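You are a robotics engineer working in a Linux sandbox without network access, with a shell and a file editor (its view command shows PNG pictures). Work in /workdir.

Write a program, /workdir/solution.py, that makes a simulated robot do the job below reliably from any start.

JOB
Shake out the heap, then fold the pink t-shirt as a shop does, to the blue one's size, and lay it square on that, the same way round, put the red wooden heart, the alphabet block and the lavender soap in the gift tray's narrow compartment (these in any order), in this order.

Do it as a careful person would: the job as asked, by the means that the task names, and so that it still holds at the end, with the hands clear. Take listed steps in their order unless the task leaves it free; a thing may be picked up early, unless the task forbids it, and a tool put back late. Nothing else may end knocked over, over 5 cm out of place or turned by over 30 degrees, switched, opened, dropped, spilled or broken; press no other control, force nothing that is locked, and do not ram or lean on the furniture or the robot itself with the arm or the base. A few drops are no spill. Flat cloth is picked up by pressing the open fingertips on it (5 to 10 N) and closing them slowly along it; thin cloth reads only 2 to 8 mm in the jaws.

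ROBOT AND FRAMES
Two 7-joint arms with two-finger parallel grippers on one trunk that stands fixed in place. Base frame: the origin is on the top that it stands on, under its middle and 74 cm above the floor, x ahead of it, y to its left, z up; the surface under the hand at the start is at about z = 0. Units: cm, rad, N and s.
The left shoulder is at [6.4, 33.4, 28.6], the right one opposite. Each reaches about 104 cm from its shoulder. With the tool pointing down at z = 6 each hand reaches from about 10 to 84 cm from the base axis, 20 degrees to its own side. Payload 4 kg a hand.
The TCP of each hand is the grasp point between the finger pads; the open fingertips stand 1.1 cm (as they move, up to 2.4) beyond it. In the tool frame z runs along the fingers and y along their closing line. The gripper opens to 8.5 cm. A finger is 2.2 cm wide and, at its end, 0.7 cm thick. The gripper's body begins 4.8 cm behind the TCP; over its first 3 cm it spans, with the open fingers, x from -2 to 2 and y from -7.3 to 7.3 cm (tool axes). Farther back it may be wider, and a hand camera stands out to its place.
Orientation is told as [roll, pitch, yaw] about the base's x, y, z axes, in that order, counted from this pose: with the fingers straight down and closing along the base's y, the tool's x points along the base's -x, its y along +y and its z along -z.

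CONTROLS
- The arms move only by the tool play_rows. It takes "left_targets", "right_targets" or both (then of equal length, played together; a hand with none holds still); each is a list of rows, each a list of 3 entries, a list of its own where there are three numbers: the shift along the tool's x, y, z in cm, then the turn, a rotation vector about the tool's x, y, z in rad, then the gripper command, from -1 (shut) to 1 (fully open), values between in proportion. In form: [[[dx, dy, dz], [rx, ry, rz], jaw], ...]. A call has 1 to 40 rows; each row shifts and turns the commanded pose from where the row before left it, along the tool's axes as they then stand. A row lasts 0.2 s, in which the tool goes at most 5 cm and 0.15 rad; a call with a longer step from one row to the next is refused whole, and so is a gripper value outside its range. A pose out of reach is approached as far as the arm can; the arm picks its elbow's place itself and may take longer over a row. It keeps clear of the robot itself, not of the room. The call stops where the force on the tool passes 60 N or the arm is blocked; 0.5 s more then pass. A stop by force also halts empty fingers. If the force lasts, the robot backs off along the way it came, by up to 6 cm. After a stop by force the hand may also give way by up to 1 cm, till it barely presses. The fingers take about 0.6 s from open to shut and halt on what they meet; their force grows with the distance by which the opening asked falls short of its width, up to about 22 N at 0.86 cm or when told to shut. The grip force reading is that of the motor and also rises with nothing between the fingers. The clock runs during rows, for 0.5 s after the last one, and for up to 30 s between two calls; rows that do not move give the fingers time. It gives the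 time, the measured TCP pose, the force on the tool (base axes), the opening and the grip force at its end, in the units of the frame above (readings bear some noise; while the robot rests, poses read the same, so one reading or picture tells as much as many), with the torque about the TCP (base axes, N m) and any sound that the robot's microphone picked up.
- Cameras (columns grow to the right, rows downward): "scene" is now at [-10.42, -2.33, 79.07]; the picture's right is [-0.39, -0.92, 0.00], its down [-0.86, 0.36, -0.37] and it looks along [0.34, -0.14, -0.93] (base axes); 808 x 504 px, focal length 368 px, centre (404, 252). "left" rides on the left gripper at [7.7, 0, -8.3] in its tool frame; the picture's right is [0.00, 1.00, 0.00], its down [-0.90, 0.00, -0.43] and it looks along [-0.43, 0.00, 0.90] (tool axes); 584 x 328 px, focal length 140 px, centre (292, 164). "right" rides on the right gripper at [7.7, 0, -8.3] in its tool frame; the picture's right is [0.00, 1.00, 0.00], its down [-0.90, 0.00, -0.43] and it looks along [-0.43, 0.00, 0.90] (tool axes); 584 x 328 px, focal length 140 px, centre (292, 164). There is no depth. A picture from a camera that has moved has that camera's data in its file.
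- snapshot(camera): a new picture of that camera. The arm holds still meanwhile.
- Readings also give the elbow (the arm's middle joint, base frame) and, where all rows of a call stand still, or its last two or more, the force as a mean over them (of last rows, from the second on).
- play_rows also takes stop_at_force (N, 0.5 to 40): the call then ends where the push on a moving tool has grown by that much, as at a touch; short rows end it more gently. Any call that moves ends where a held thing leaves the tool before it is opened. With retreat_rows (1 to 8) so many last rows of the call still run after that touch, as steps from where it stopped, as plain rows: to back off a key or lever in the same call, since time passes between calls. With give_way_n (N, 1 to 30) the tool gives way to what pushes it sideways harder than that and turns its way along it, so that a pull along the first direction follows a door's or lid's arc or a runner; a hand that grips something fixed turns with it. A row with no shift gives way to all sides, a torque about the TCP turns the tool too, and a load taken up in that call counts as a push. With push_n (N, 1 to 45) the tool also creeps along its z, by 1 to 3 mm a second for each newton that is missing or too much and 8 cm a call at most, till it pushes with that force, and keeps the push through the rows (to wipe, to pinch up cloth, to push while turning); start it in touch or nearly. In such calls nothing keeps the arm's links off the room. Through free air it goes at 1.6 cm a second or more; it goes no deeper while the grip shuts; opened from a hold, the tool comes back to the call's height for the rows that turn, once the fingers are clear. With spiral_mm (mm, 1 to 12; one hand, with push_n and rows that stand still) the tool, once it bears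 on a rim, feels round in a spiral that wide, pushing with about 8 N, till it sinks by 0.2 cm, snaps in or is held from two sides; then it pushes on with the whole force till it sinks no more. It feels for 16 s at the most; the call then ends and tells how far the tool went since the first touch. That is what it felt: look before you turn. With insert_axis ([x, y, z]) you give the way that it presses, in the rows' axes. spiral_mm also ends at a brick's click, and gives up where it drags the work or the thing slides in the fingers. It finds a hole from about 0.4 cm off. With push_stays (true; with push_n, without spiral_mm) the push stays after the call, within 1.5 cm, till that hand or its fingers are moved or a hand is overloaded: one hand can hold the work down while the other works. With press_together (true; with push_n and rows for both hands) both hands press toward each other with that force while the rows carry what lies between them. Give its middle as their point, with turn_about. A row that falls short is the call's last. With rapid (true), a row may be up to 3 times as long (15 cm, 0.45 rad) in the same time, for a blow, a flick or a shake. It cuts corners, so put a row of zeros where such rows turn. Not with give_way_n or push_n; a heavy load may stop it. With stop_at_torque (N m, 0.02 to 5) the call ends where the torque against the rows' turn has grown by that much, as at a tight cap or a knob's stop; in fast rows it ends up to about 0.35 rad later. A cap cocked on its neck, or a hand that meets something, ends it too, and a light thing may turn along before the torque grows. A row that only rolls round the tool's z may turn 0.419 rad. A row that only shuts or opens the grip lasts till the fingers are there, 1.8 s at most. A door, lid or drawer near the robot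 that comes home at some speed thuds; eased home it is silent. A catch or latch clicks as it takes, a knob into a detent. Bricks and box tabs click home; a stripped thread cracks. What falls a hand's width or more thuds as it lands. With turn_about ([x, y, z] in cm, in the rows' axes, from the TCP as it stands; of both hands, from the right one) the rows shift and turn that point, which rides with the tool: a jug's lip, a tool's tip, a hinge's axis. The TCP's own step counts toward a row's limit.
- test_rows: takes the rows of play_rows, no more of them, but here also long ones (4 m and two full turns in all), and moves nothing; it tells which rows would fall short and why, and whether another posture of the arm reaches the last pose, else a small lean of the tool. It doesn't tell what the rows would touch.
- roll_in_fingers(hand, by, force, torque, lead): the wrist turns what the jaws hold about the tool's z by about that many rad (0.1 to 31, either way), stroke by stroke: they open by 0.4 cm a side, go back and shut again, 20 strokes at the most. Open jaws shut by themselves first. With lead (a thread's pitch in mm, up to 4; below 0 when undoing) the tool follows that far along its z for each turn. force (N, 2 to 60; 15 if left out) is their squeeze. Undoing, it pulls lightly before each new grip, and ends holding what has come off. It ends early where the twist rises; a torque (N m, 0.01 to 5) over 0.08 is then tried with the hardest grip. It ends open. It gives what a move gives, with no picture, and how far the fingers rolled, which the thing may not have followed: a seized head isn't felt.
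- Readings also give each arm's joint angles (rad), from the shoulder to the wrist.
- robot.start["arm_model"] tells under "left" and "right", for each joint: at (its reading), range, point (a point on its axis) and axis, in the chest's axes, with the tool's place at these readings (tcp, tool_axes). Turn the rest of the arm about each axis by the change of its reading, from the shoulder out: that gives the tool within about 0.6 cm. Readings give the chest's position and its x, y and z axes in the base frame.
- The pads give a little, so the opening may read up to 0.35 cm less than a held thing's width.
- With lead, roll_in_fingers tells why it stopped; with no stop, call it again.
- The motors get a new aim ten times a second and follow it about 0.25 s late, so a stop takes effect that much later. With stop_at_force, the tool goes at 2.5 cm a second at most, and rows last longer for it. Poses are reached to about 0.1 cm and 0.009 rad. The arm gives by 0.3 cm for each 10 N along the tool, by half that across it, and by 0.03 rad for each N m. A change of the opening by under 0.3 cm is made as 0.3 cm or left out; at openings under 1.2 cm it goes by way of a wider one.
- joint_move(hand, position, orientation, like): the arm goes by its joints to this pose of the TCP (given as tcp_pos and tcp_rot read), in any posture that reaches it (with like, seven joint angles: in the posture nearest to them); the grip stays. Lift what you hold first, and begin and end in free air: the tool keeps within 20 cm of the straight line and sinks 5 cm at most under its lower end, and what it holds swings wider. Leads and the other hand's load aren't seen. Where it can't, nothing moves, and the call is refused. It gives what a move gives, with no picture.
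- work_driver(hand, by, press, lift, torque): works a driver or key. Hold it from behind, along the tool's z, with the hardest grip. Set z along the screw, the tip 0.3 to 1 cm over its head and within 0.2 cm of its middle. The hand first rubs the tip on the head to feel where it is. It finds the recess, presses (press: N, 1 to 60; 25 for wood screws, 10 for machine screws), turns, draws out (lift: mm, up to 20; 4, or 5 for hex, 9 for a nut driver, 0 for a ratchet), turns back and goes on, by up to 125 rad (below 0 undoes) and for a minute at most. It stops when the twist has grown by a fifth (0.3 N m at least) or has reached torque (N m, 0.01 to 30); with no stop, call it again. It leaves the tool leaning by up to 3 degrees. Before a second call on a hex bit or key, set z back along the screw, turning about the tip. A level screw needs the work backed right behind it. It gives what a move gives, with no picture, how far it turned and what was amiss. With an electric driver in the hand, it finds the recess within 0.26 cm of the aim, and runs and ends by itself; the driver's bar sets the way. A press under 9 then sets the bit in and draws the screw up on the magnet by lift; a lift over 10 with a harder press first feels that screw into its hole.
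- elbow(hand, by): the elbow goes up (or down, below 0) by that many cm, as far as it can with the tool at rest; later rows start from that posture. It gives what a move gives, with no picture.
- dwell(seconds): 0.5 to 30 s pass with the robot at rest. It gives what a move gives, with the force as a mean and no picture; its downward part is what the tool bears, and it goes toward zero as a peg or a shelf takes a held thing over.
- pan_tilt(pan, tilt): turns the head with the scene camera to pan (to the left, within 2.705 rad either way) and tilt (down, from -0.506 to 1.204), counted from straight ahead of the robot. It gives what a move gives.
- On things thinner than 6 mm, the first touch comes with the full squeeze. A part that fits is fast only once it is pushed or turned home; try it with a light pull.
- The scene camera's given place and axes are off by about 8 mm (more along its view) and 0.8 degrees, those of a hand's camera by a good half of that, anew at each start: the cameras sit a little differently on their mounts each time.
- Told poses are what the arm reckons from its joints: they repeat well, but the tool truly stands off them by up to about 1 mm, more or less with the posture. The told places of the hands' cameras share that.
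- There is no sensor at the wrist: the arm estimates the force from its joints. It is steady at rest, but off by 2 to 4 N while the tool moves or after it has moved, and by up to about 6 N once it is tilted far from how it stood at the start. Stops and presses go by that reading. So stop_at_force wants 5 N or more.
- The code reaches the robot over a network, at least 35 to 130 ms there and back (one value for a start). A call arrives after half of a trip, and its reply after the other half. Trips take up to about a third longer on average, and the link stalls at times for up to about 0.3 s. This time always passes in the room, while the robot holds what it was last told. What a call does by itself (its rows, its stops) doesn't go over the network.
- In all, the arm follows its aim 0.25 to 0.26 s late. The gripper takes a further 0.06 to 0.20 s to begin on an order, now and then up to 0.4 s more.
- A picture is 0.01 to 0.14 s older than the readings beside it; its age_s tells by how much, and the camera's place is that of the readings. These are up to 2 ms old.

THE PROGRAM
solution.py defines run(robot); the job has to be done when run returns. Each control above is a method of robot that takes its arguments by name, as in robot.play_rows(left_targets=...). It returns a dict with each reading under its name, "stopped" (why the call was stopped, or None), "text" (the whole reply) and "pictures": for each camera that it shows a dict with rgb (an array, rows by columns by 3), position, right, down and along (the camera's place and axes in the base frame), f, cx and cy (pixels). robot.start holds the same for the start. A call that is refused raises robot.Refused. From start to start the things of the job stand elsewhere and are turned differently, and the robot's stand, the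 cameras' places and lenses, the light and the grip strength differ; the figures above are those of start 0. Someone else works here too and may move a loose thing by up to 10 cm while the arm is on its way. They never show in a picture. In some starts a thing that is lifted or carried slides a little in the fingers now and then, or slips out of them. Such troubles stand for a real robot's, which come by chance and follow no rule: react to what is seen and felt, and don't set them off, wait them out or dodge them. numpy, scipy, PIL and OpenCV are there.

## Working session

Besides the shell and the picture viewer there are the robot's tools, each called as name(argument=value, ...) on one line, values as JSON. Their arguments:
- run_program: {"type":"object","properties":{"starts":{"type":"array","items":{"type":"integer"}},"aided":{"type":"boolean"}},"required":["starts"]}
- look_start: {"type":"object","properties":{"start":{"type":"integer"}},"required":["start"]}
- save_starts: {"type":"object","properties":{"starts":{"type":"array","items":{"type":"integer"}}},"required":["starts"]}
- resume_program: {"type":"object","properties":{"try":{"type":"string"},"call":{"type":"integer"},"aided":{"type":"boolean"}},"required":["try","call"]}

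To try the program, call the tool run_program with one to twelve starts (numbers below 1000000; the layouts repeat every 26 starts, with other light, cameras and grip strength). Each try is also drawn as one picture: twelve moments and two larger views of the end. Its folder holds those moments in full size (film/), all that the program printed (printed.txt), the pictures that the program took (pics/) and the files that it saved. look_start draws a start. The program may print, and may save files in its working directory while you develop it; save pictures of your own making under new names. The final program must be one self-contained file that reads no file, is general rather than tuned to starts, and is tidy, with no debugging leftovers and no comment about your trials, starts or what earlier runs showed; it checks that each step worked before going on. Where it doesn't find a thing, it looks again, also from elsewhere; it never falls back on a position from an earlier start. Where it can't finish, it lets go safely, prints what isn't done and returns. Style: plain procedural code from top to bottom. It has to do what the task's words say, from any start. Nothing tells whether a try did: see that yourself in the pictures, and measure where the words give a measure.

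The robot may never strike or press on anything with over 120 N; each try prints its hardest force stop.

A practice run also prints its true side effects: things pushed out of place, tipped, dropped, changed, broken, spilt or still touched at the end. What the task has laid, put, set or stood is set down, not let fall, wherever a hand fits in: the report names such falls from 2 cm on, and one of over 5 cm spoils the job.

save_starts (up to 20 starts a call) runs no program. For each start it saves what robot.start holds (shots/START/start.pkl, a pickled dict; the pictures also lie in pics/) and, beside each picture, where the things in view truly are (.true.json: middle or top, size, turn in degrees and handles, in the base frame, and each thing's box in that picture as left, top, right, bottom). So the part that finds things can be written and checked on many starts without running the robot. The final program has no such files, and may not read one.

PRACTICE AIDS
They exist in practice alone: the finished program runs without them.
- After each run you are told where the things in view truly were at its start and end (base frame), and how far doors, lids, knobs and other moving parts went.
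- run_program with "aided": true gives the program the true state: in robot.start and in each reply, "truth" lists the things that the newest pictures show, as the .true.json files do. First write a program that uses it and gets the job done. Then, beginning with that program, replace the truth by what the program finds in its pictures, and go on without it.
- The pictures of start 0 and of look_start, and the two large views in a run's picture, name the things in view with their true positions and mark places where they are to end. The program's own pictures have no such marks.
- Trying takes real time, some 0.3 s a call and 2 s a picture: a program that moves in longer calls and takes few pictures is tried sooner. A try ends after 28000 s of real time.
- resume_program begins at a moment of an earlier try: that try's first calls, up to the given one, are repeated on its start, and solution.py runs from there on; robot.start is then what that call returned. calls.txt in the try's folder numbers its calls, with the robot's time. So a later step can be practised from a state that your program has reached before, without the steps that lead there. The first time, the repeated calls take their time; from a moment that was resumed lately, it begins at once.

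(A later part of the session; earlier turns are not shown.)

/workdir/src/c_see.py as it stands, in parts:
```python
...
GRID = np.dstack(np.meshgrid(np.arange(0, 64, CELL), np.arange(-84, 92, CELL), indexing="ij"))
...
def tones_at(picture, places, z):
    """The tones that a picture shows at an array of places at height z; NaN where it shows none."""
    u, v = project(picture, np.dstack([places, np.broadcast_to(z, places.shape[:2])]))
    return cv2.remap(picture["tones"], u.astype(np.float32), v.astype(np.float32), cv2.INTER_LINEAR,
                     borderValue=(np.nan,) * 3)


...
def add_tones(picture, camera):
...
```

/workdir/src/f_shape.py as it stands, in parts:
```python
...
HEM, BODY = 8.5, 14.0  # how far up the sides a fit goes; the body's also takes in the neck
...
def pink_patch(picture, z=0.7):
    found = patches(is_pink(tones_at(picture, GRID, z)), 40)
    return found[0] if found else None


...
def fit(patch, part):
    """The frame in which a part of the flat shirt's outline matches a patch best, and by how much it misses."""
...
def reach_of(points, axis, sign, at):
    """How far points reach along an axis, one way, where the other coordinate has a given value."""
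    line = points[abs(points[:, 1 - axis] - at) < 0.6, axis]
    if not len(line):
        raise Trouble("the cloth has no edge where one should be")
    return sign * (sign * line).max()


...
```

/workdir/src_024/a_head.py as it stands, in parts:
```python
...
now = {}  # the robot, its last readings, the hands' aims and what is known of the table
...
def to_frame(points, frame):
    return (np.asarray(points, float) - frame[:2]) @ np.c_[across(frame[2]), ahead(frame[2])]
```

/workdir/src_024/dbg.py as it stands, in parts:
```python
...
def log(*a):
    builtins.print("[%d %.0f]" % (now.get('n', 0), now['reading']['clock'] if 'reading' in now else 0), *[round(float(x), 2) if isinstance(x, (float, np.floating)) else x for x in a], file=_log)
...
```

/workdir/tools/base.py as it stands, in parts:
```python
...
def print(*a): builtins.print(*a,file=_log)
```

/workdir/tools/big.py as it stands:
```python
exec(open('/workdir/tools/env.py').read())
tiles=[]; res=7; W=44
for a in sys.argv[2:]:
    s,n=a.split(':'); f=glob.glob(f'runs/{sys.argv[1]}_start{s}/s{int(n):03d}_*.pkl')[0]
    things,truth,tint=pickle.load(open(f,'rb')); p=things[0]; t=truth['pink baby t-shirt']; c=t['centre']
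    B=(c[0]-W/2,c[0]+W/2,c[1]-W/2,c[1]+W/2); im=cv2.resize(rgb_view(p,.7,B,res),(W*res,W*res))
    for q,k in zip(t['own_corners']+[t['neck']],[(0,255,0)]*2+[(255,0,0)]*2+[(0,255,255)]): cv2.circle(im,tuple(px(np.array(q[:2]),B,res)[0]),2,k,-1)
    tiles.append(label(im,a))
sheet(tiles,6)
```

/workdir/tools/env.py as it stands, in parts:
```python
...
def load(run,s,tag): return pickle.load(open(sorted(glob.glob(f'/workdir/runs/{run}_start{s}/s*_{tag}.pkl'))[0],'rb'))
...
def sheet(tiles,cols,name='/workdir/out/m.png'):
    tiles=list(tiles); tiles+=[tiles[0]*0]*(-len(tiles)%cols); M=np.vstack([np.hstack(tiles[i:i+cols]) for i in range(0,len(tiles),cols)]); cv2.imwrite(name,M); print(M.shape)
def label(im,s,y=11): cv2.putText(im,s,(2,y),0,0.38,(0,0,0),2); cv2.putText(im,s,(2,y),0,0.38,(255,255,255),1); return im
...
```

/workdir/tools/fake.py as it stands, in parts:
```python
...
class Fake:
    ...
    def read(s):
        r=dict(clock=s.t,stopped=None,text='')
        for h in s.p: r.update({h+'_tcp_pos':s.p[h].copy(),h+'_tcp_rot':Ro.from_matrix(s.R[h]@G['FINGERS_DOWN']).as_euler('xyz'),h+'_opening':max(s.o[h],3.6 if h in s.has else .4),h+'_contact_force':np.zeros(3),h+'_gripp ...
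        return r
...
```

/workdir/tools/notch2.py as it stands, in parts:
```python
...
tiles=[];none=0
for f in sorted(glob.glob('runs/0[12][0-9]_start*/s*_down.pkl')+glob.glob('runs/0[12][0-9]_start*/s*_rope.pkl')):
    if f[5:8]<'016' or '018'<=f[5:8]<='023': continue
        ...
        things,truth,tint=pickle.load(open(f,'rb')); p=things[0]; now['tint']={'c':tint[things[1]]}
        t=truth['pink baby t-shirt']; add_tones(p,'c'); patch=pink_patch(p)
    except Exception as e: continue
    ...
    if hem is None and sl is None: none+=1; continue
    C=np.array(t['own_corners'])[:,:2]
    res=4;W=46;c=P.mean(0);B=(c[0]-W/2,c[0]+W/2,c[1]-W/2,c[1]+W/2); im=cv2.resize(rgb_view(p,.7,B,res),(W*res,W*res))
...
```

View /workdir/out/stk.png

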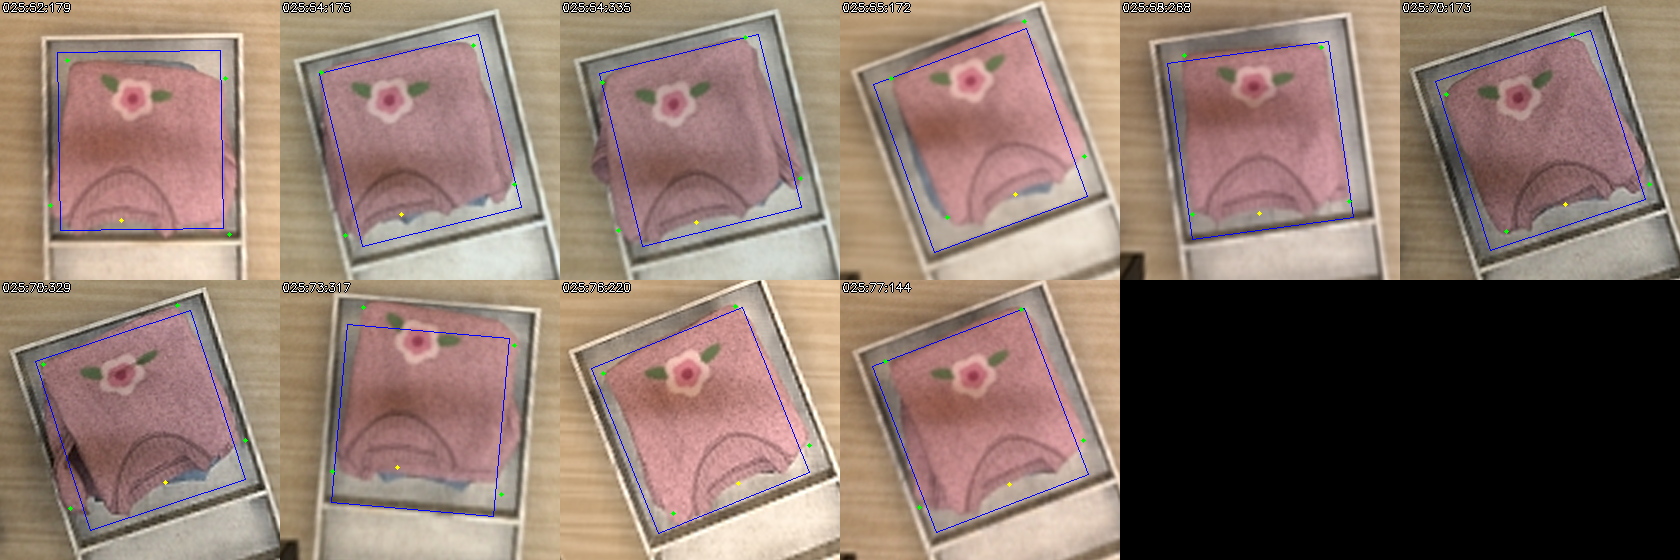

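View /workdir/out/pack.png

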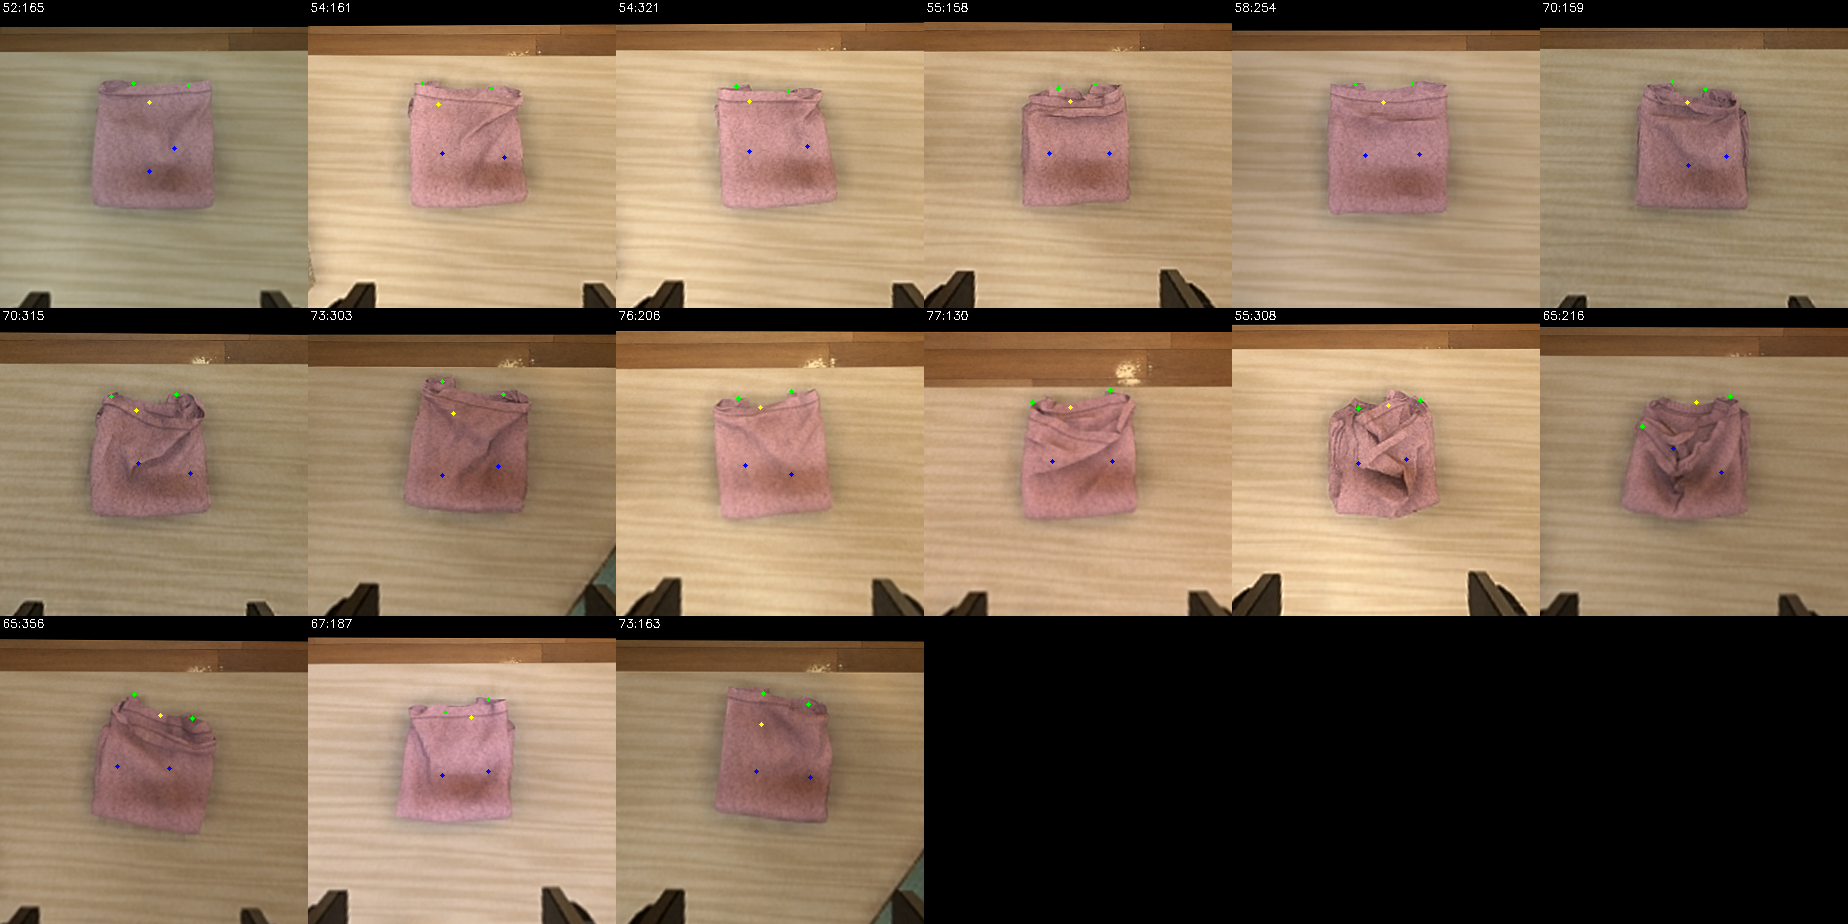

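```bash
cd /workdir; cat tools/env.py | head -40; for s in 54 55 65 67 70 73 60; do echo $s $(ls runs/025_start$s | grep down | tr -d 'a-z_.' | tr '\n' ' '); done
```

```text
import glob,pickle,sys
for f in sorted(glob.glob('/workdir/src/[a-z]_*.py')): exec(open(f).read())
np.set_printoptions(precision=2,suppress=True,linewidth=200)
def load(run,s,tag): return pickle.load(open(sorted(glob.glob(f'/workdir/runs/{run}_start{s}/s*_{tag}.pkl'))[0],'rb'))
def rgb_view(p,z,box=(0,64,-84,92),res=4):
    X,Y=np.meshgrid(np.arange(box[1],box[0],-1/res),np.arange(box[3],box[2],-1/res),indexing='ij')
    u,v=project(p,np.dstack([X,Y,X*0+z])); return cv2.remap(p['rgb'],u.astype(np.float32),v.astype(np.float32),cv2.INTER_CUBIC)[:,:,::-1].copy()
def px(P,box=(0,64,-84,92),res=4): P=np.atleast_2d(P); return np.int32(np.round(np.c_[(box[3]-P[:,1])*res,(box[1]-P[:,0])*res]))
def sheet(tiles,cols,name='/workdir/out/m.png'):
    tiles=list(tiles); tiles+=[tiles[0]*0]*(-len(tiles)%cols); M=np.vstack([np.hstack(tiles[i:i+cols]) for i in range(0,len(tiles),cols)]); cv2.imwrite(name,M); print(M.shape)
def label(im,s,y=11): cv2.putText(im,s,(2,y),0,0.38,(0,0,0),2); cv2.putText(im,s,(2,y),0,0.38,(255,255,255),1); return im
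def tint15(st):
    now['tint']={}; ps=load('015',st,'survey')[0]; add_tones(ps[0],'left'); add_tones(ps[1],'right')
54 008 032 073 095 113 131 141 151 161 175 181 232 255 273 291 301 311 321 335 341
55 008 042 074 094 111 128 138 148 158 172 178 225 245 262 278 288 298 308 314 364 382
65 008 042 081 132 152 169 186 196 206 216 222 258 291 309 326 336 346 356 362
67 008 034 085 103 122 139 157 167 177 187 193 250 280 301 318 338 348 358 364
70 008 032 070 092 112 129 139 149 159 173 179 227 249 268 285 295 305 315 329 335
73 008 042 074 094 112 128 138 148 163 169 218 237 256 273 283 293 303 317 323 368
60 008 042 076 097 114 137 153 163 173 179 293 324 355 379
```

```bash
cd /workdir; python3 tools/big.py 025 54:131 54:141 54:151 54:291 54:301 54:311 55:278 55:288 55:298 65:186 65:196 65:206 67:157 67:167 67:177 70:285 70:295 70:305 73:128 73:138 73:148 60:153 60:163 60:173 67:338 67:348 67:358 77:100 77:110 77:120
```

```text
(1540, 1848, 3)
```

View /workdir/out/m.png

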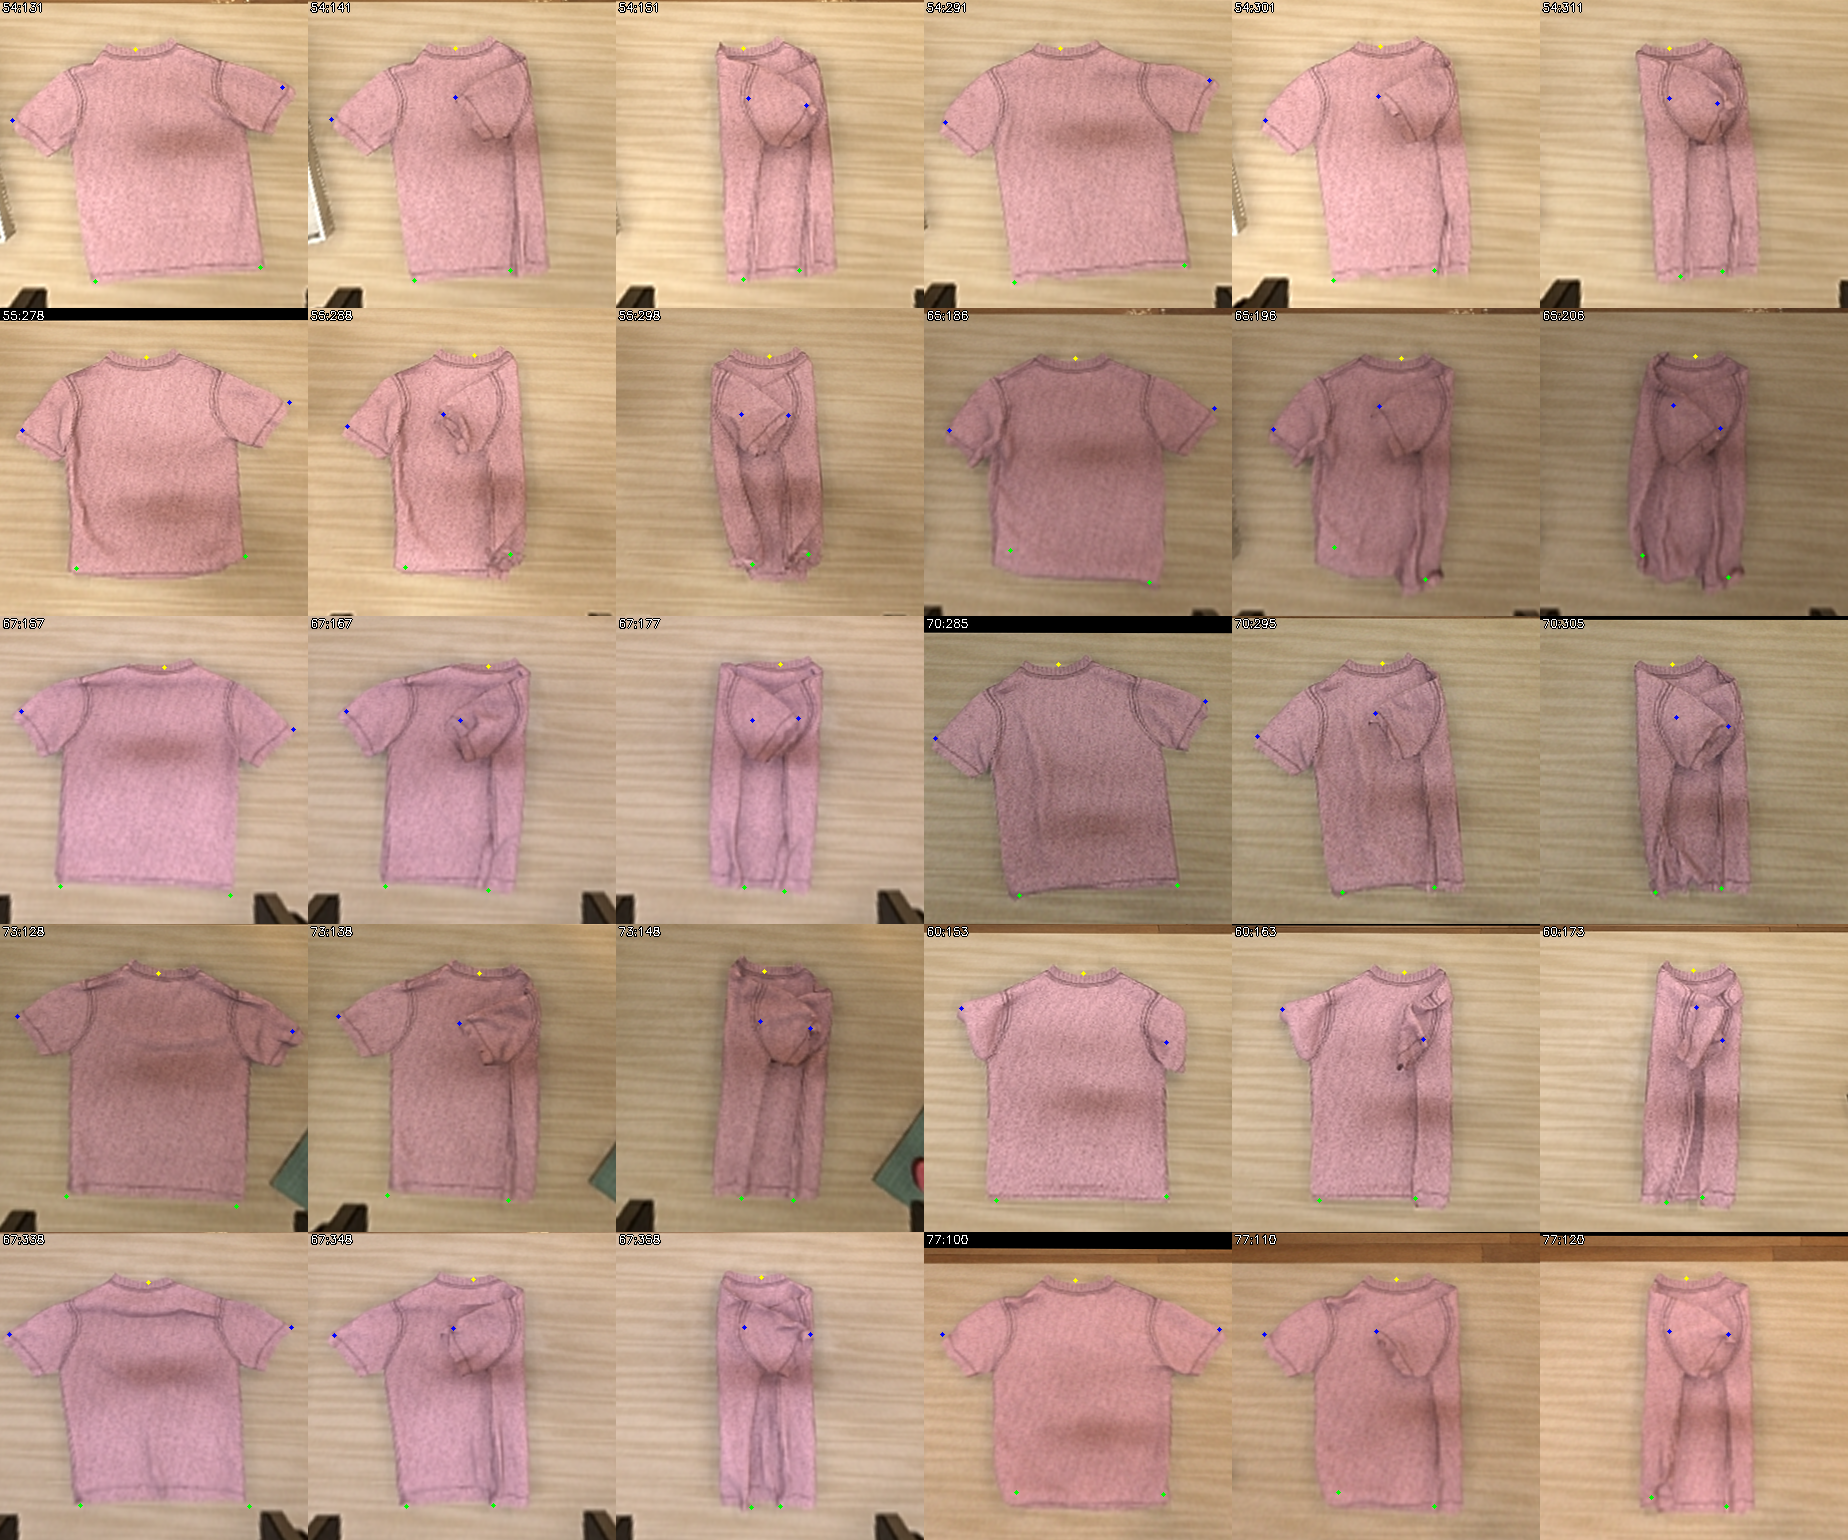

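```bash
cd /workdir; cat tools/x1.py | cut -c1-220; ls runs/018_start17 runs/019_start17 runs/020_start17 runs/021_start17 | head -70
```

```text
FOLD_LINE = 7.7
def end_grips(points, frame, end, inset=2.3):
    local = to_frame(points, frame)
    level = end * (end * local[:, 1]).max() - end * 4
    sides = [reach_of(local, 0, sign, level) - sign * inset for sign in (-1, 1)]
    return np.array([(x, reach_of(local, 1, end, x)) for x in sides])
def lift_end(points, frame, end, pile, bite):
    edge = end_grips(points, frame, end); local = to_frame(points, frame)
    turn = wrap(pile[2] - frame[2])
    pinch_pair(from_frame(edge, frame), end * ahead(frame[2]), from_frame(edge * [1, 0], pile), turn, bite, LEAN_APART)
    held = {side: to_frame(now["aim"][side][:2], frame) for side in SIDE}
    yaws = {side: now["aim"][side][3] + turn for side in SIDE}
    hang = np.mean([end * p[1] for p in held.values()]) + (-end * local[:, 1]).max()
    move({side: [to(from_frame(held[side] - [0, end * along * hang], frame), up * hang + z, rows=2)
                 for along, up, z in ((0.05, 0.25, 0), (0.25, 0.6, 0), (0.6, 0.95, 0), (0.8, 1.0, 7))] for side in SIDE})
    mid = (local[:, 0].max() + local[:, 0].min()) / 2
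    log('hang', hang, held)
    return {s: held[s][0] - mid for s in SIDE}, yaws, hang
def pile_path(xs, yaws, pile, steps):
    paths = {side: [to(from_frame([xs[side], y], pile), PILE_TOP + z, yaws[side],
                       LEAN_APART * np.sign(xs[side]) * across(pile[2]) + lean * ahead(pile[2]), rows=2) for y, z, lean in steps] for side in SIDE}
    move({side: path[:1] for side, path in paths.items()}, step=3)
    call('snapshot', camera='scene')
    move({side: path[1:] for side, path in paths.items()})
    hands('laid')
def lay_steps(way, last, hang, drag, lean, z=1.0):
    return [(last - way * (back * (hang + drag)), z + up * hang, way * lean * (1 - back)) for back, up in ((1, 1.25), (1, 0.92), (0.72, 0.78), (0.45, 0.52), (0.2, 0.22), (0, 0))]
def report(pile):
    points = GRID[look_down(pile[:2], 22, PILE_TOP + 1.5)[0]]
    local = to_frame(points, pile); log('STACKED', local.min(0), local.max(0), true('pink'))
    move({'left': [to(from_frame([-16, 0], pile), 12, np.pi / 2 * 3 + pile[2], 0.6 * -across(pile[2]), OPEN)]})
    keep('side', {k: v for k, v in look('left').items() if k != 'tones'})
def run(robot):
    now.update(robot=robot, reading=robot.start, aim={}, n=138)
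    now['tint'] = pickle.load(open('/workdir/runs/017_start17/s138_down.pkl', 'rb'))[2]
    aims_from_readings()
    now.update(pile=np.array([39.3, 38.1, 0.29]), board=np.array([34.4, -27.4, 0.5]), off_table=GRID[..., 0] > 55, shirt=np.array([37., -2]))
    map_table(now['board'])
    patch, tones = look_down(now['shirt']); frame = fit(patch, SHIRT)[0]; points = GRID[patch]
    variant = 'AGCB'[(run_number() - 18) % 4]
    for sign in (1, -1):
        fold_side(points, frame, sign)
        points = GRID[look_down(now["shirt"])[0]]
    frame, size = box_around(points, frame[2]); log(variant, 'STRIP', frame, size, score())
    pile = find_pile(hover("left", now["pile"][:2], 26)); log('pile', pile, true('blue'))
    if variant == 'B':
        xs, yaws, hang = lift_end(points, frame, 1, pile, 3.5)
        top = 17.5 - 3.0; low = hang - top - 1.5
        y0 = 8.9 - low - 1.5
        pile_path(xs, yaws, pile, [(y0, hang + 4, 0), (y0, hang - 0.5, 0), (y0 + 0.3 * low + 1, hang - 0.25 * low, 0), (y0 + 0.7 * low + 1, hang - 0.65 * low, 0), (8.9, top + 1.5, 0),
                                   (8.9 - 0.3 * top, 1.5 + 0.8 * top, -0.1), (8.9 - 0.6 * top, 1.5 + 0.5 * top, -0.3), (8.9 - 0.85 * top, 1.5 + 0.2 * top, -0.5), (8.9 - top, 1.5, -0.6)])
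        let_go({side: -ahead(pile[2]) for side in SIDE}, 2.4)
        return report(pile)
    end = 1 if variant == 'C' else -1
    edge = end_grips(points, frame, end); top = to_frame(points, frame)[:, 1].max()
    line = top - (16.3 if variant == 'G' else 17.4) + (0.6 if variant == 'C' else -0.4)
    pinch_pair(from_frame(edge, frame), end * ahead(frame[2]), from_frame(edge * [1, -1] + [0, 2 * line], frame), 0, 3.2 if end == 1 else 2.5, LEAN_APART)
    turn_over(from_frame([0, line], frame), end * ahead(frame[2]), 2.0)
    points = GRID[look_down(from_frame([0, -8 * end], frame), 22, 1.5)[0]]
    frame, size = box_around(points, frame[2]); log('PACKET', frame, size, score())
    end = -1 if variant == 'A' else 1
    way = -1 if variant == 'G' else 1
    xs, yaws, hang = lift_end(points, frame, end, pile, 3.0 if variant == 'G' else 2.4)
    pile_path(xs, yaws, pile, lay_steps(way, way * (hang - size[1] / 2), hang, 1.5, 0.6 if variant == 'G' else 0.0))
    let_go({side: way * ahead(pile[2]) for side in SIDE}, 2.4)
    report(pile)
runs/018_start17:
calls.txt
film
film.png
log.txt
pics
printed.txt
s141_down.pkl
s151_down.pkl
s161_down.pkl
s173_down.pkl
s186_down.pkl
s188_side.pkl
solution.py

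runs/019_start17:
calls.txt
film
film.png
log.txt
pics
printed.txt
s141_down.pkl
s151_down.pkl
s161_down.pkl
s173_down.pkl
s186_down.pkl
s188_side.pkl
solution.py

runs/020_start17:
calls.txt
film
film.png
log.txt
pics
printed.txt
s141_down.pkl
s151_down.pkl
s161_down.pkl
s173_down.pkl
s186_down.pkl
s188_side.pkl
solution.py

runs/021_start17:
calls.txt
film
film.png
log.txt
pics
printed.txt
s141_down.pkl
s151_down.pkl
s161_down.pkl
s176_down.pkl
s178_side.pkl
solution.py
```

```bash
cd /workdir; cat > /tmp/v.py <<'E'
exec(open('/workdir/tools/env.py').read())
tiles=[]
for r,ns in (('018',(173,186,188)),('019',(173,186,188)),('020',(173,186,188)),('021',(161,176,178))):
    for n in ns:
        f=glob.glob(f'runs/{r}_start17/s{n}_*.pkl')[0]; p=pickle.load(open(f,'rb'))[0][0]
        im=p['rgb'][:,:,::-1][20:260,172:412].copy(); tiles.append(label(cv2.resize(im,(312,312)),f'{r}:{n}'))
sheet(tiles,6)
E
python3 /tmp/v.py; grep -h pinched runs/01[89]_start17/log.txt runs/020_start17/log.txt | cut -c1-160
```

```text
(624, 1872, 3)
[147 266] pinched l:[ 49.  -16.7   1.1] F[-1.2  0.1 -0.2] o0.23 g7.9 r:[ 26.9 -16.4   1.3] F[-1.1  1.7 -2. ] o0.28 g9.1
[157 283] pinched l:[39.6 17.4  1.2] F[-0.1 -0.5 -0.2] o0.32 g12.5 r:[20.4  3.   1.1] F[ 0.1  0.8 -2.6] o0.32 g9.9
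[169 305] pinched l:[21.7 -1.6  1.3] F[-1.1  0.3 -0.2] o0.37 g13.0 r:[ 25.4 -11.5   1.1] F[-0.1  1.8 -2.9] o0.32 g10.1
[179 323] pinched l:[38.2  3.5  1.3] F[-2.4 -2.2  1.4] o0.69 g21.9 r:[40.7 -7.1  1.1] F[-2.4  3.1 -0.1] o0.37 g40.3
[147 266] pinched l:[ 49.1 -16.6   1.1] F[1.1 0.3 0.1] o0.23 g6.2 r:[ 26.9 -16.3   1.2] F[-0.8  0.8 -1.9] o0.28 g9.9
[157 282] pinched l:[39.8 17.2  1.1] F[-1.1  1.3  1.5] o0.32 g40.4 r:[20.6  3.   1.2] F[ 0.1  1.7 -3. ] o0.32 g8.8
[169 310] pinched l:[21.7 -1.7  1.2] F[-0.3 -0.9  1.2] o0.37 g13.8 r:[ 25.3 -11.2   1.2] F[-1.  1. -2.] o0.39 g12.4
[179 328] pinched l:[48.9  7.2  1.1] F[ 0.3 -0.1 -0.2] o0.37 g40.6 r:[51.9 -2.8  1.1] F[ 0.8  2.5 -1.4] o0.37 g8.4
[147 266] pinched l:[ 49.2 -16.6   1.1] F[ 0.6  0.7 -0.1] o0.23 g7.3 r:[ 26.9 -16.3   1.2] F[-1.1  2.1 -2.8] o0.28 g6.8
[157 282] pinched l:[39.7 17.4  1.1] F[ 0.  -0.8  0.9] o0.32 g15.5 r:[20.6  3.1  1.2] F[ 0.   1.2 -1.2] o0.32 g14.0
[169 304] pinched l:[48.2  6.8  1.1] F[ 0.  -1.2  1.1] o0.39 g14.5 r:[51.  -3.   0.8] F[ 0.   1.8 -0.9] o0.23 g40.3
[179 323] pinched l:[30.5  2.1  1.2] F[-0.6 -2.   3.1] o0.64 g21.5 r:[34.7 -8.1  1.3] F[0.  2.6 1.8] o0.64 g25.9
```

View /workdir/out/m.png

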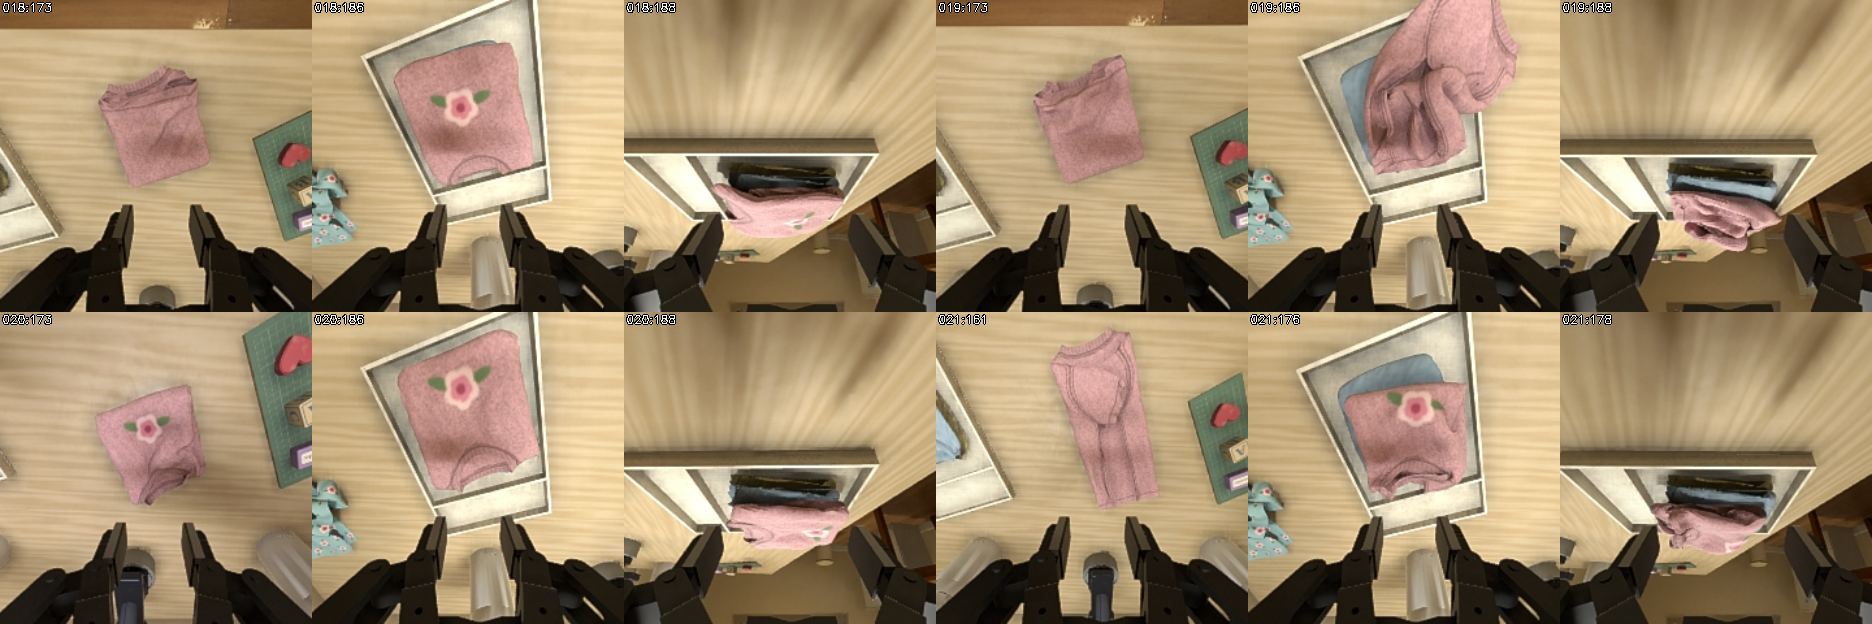

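```bash
cd /workdir; cat > tools/fq.py <<'E'
exec(open('/workdir/tools/env.py').read())
import re
def down(r,s,n):
    things,truth,tint=pickle.load(open(f'runs/{r}_start{s}/s{n:03d}_down.pkl','rb')); p=things[0]; now['tint']={'c':tint[things[1]]}; add_tones(p,'c')
    return pink_patch(p),tones_at(p,GRID,.7),truth['pink baby t-shirt'],p,things[1]
def folds(r):
    for d in sorted(glob.glob(f'runs/{r}_start*')):
        s=d.split('start')[1]; ns=[int(f.split('/')[-1][1:4]) for f in sorted(glob.glob(d+'/s*_down.pkl'))]; L=open(d+'/log.txt').read().split('\n')
        for l in L:
            m=re.match(r'\[(\d+) .*FOLDED \[.*?\] \[\s*([\d.]+)\s+([\d.]+)',l)
            if m and float(m[3])>26:
                k=ns.index(int(m[1])); yield s,ns[k-2:k+1],L
if sys.argv[0].endswith('fq.py'):
  for r in sys.argv[1:]:
    for s,(a,b,c),L in folds(r):
        P=[down(r,s,n) for n in (a,b,c)]; fr,miss=fit(P[0][0],BODY); hm=fit(P[0][0],HEM)[1]; Q=[to_frame(GRID[p[0]],fr) for p in P]
        def e(q,sg,y):
            try: return reach_of(q,0,sg,y)
            except Trouble: return np.nan
        nk=[to_frame(p[2]['neck'][:2],fr)[0] for p in P]; oc=to_frame(np.array(P[0][2]['own_corners'])[:2,:2],fr)
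        print(r,s,a,P[0][4][0],'m%.2f h%.2f'%(miss,hm),'flat',np.round([e(Q[0],-1,3),e(Q[0],1,3),e(Q[0],-1,13),e(Q[0],1,13)],1),'R',np.round([e(Q[1],1,4),e(Q[1],1,25)],1),'strip L',np.round([e(Q[2],-1,4),e(Q[2],-1,25)],1),'R',np.round([e(Q[2],1,4),e(Q[2],1,25)],1),'neck',np.round(nk,1),'oc',np.round(oc[np.argsort(oc[:,0])].ravel(),1))
E
python3 tools/fq.py 024 025 | sed 's/  */ /g'
```

```text
024 27 198 r m0.61 h0.50 flat [-12.9 11.6 -12.2 13.2] R [9.2 7.3] strip L [-8.4 -7.3] R [8.4 7.6] neck [1.7 1.4 2.6] oc [-11.8 0.9 10.4 2.2]
024 36 312 r m0.57 h0.25 flat [-12.5 12.5 -12.7 12.8] R [8. 8.5] strip L [-6.7 -5.7] R [8. 8.5] neck [-1.3 -1.2 -1.1] oc [-11.4 0.8 11.9 0.4]
024 43 135 l m0.40 h0.22 flat [-12.6 12.9 -12.7 12.9] R [6.2 6.7] strip L [-8.3 -6.9] R [6. 7.2] neck [-0.6 -0.4 0.4] oc [-11.3 0.1 13.6 -0.4]
025 52 135 r m0.55 h0.23 flat [-12.4 12.6 -12.7 12.5] R [8.9 8.2] strip L [-7.6 -7.1] R [8.6 9. ] neck [-0.4 -0.1 0.2] oc [-11.8 -0. 12.7 -0.4]
025 54 131 r m0.52 h0.28 flat [-12.3 13. -12.8 12.3] R [8.1 7.9] strip L [-7.5 -6.5] R [8.1 8.6] neck [-2.6 -2.5 -2.3] oc [-11.1 0. 12.4 -0. ]
025 54 291 r m0.51 h0.20 flat [-12.4 12.8 -12.8 12.5] R [7.9 8.4] strip L [-7.3 -6.6] R [7.9 8.4] neck [-1.8 -1.8 -1.8] oc [-12.3 0.2 12.1 -0.3]
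025 55 128 r m0.36 h0.30 flat [-12.1 12.7 -13.1 12.5] R [6.7 6.8] strip L [-7.6 -7.7] R [6.7 7.1] neck [-0.6 -0.4 -0.5] oc [-10.3 -0. 13.1 -0.8]
025 55 278 r m0.60 h0.61 flat [-12.7 12.4 -12.3 12.3] R [6. 6.7] strip L [-6.8 -8.4] R [6.2 6.7] neck [0.2 0.4 0.4] oc [-11.6 1.9 12.6 2.2]
025 58 224 r m0.69 h1.15 flat [-13.1 13.5 -13.5 13.3] R [8.7 8.4] strip L [-8.1 -7.4] R [8.4 8.1] neck [-0.4 -0.3 -0.3] oc [-12.6 0.7 12.3 0.3]
025 60 153 l m0.28 h0.23 flat [-12.8 13. -12.7 12.6] R [7.5 7.4] strip L [-6.3 -5.3] R [7.2 7.4] neck [0.6 0.4 0.6] oc [-11.4 -0.3 12.9 0.5]
025 65 186 r m0.60 h0.43 flat [-12.2 12.6 -13. 12.3] R [5.8 6.9] strip L [-9.2 -8.6] R [6.6 7. ] neck [-1. -0.8 -0.8] oc [-9.4 4.1 10.5 0.1]
025 65 326 r m0.35 h0.30 flat [-12.6 12.5 -12.8 13.1] R [7.4 7.5] strip L [-8.6 -7.6] R [7.4 7.4] neck [1.2 1.2 1.2] oc [-11.2 0.1 13.3 1.8]
025 67 157 l m0.33 h0.19 flat [-12.8 12.8 -12.7 12.6] R [6.7 6.9] strip L [-8.1 -8.6] R [6.7 6.7] neck [1. 0.8 0.4] oc [-11.9 -0.5 12.3 -0.4]
025 67 338 l m0.48 h0.32 flat [-12.2 12.5 -13.1 12.2] R [6.8 6.6] strip L [-7.2 -7.1] R [6.6 6.6] neck [-0.7 -0.7 -0.7] oc [-10.9 -0.1 13.2 -0.7]
025 70 129 l m0.45 h0.34 flat [-12.7 12.6 -13.3 12.7] R [7.1 7.9] strip L [-7.9 -7.6] R [7.1 7.9] neck [-0.6 -0.5 -0.5] oc [-10.8 -0.2 12.3 -0.4]
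025 70 285 l m0.51 h0.36 flat [-12.3 12.5 -12.5 12.2] R [7.4 7. ] strip L [-7.5 -7.1] R [7.3 8.3] neck [-1.7 -1.5 -1.2] oc [-10.2 0.2 12.4 -0.4]
025 73 128 r m0.37 h0.21 flat [-12.5 12.8 -12.9 12.6] R [8.5 8.4] strip L [-6.8 -6. ] R [8.8 9.3] neck [-1. -0.8 -0.5] oc [-12.8 -0.6 11.6 -0.9]
025 73 273 r m0.50 h0.35 flat [-12.2 12.5 -12.7 12.2] R [8.3 8.5] strip L [-7.2 -7. ] R [8.4 8.3] neck [-1.3 -1.1 -1.3] oc [-11.9 -1.3 12.4 -0.8]
025 76 176 r m0.44 h0.29 flat [-12.4 12.7 -12.6 12.1] R [8.3 7.8] strip L [-7.3 -7. ] R [8.2 7.8] neck [-0.6 -0.5 -0.6] oc [-11.8 0.3 12.3 -1. ]
025 77 100 l m0.45 h0.53 flat [-12.4 12.1 -13.1 12.4] R [8.1 7.6] strip L [-7.9 -7.1] R [8.1 7.9] neck [-1.2 -1.3 -1.3] oc [-9.7 2.3 11.4 2.1]
```

```bash
cd /workdir; cat > /tmp/v.py <<'E'
exec(open('/workdir/tools/env.py').read())
tiles=[]
for s in (52,54,58,65,73,70):
    ps=load('025',s,'survey')[0]
    for p in ps:
        im=p['rgb'][:,:,::-1][150:270,202:382].copy(); tiles.append(label(cv2.resize(im,None,fx=2.5,fy=2.5,interpolation=cv2.INTER_NEAREST),f"{s} f{p['f']:.0f} {p['rgb'].shape} {p['position'].round(1)}"))
sheet(tiles,4)
print(p.keys()); 
E
python3 /tmp/v.py; ls runs/025_start52/pics | head -8; cat runs/025_start52/pics/000_left.json; ls shots | wc -l
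```

```text
(900, 1800, 3)
dict_keys(['position', 'right', 'down', 'along', 'f', 'cx', 'cy', 'age_s', 'rgb'])
000_left.json
000_left.png
000_right.json
000_right.png
000_scene.json
000_scene.png
007_left.json
007_left.png
{"position": [46.31, -5.64, 38.49], "right": [0.0014, 1.0, 0.0013], "down": [0.9033, -0.0018, 0.429], "along": [0.429, 0.0006, -0.9033], "f": 139.6, "cx": 292.0, "cy": 164.0, "age_s": 0.112}26
```

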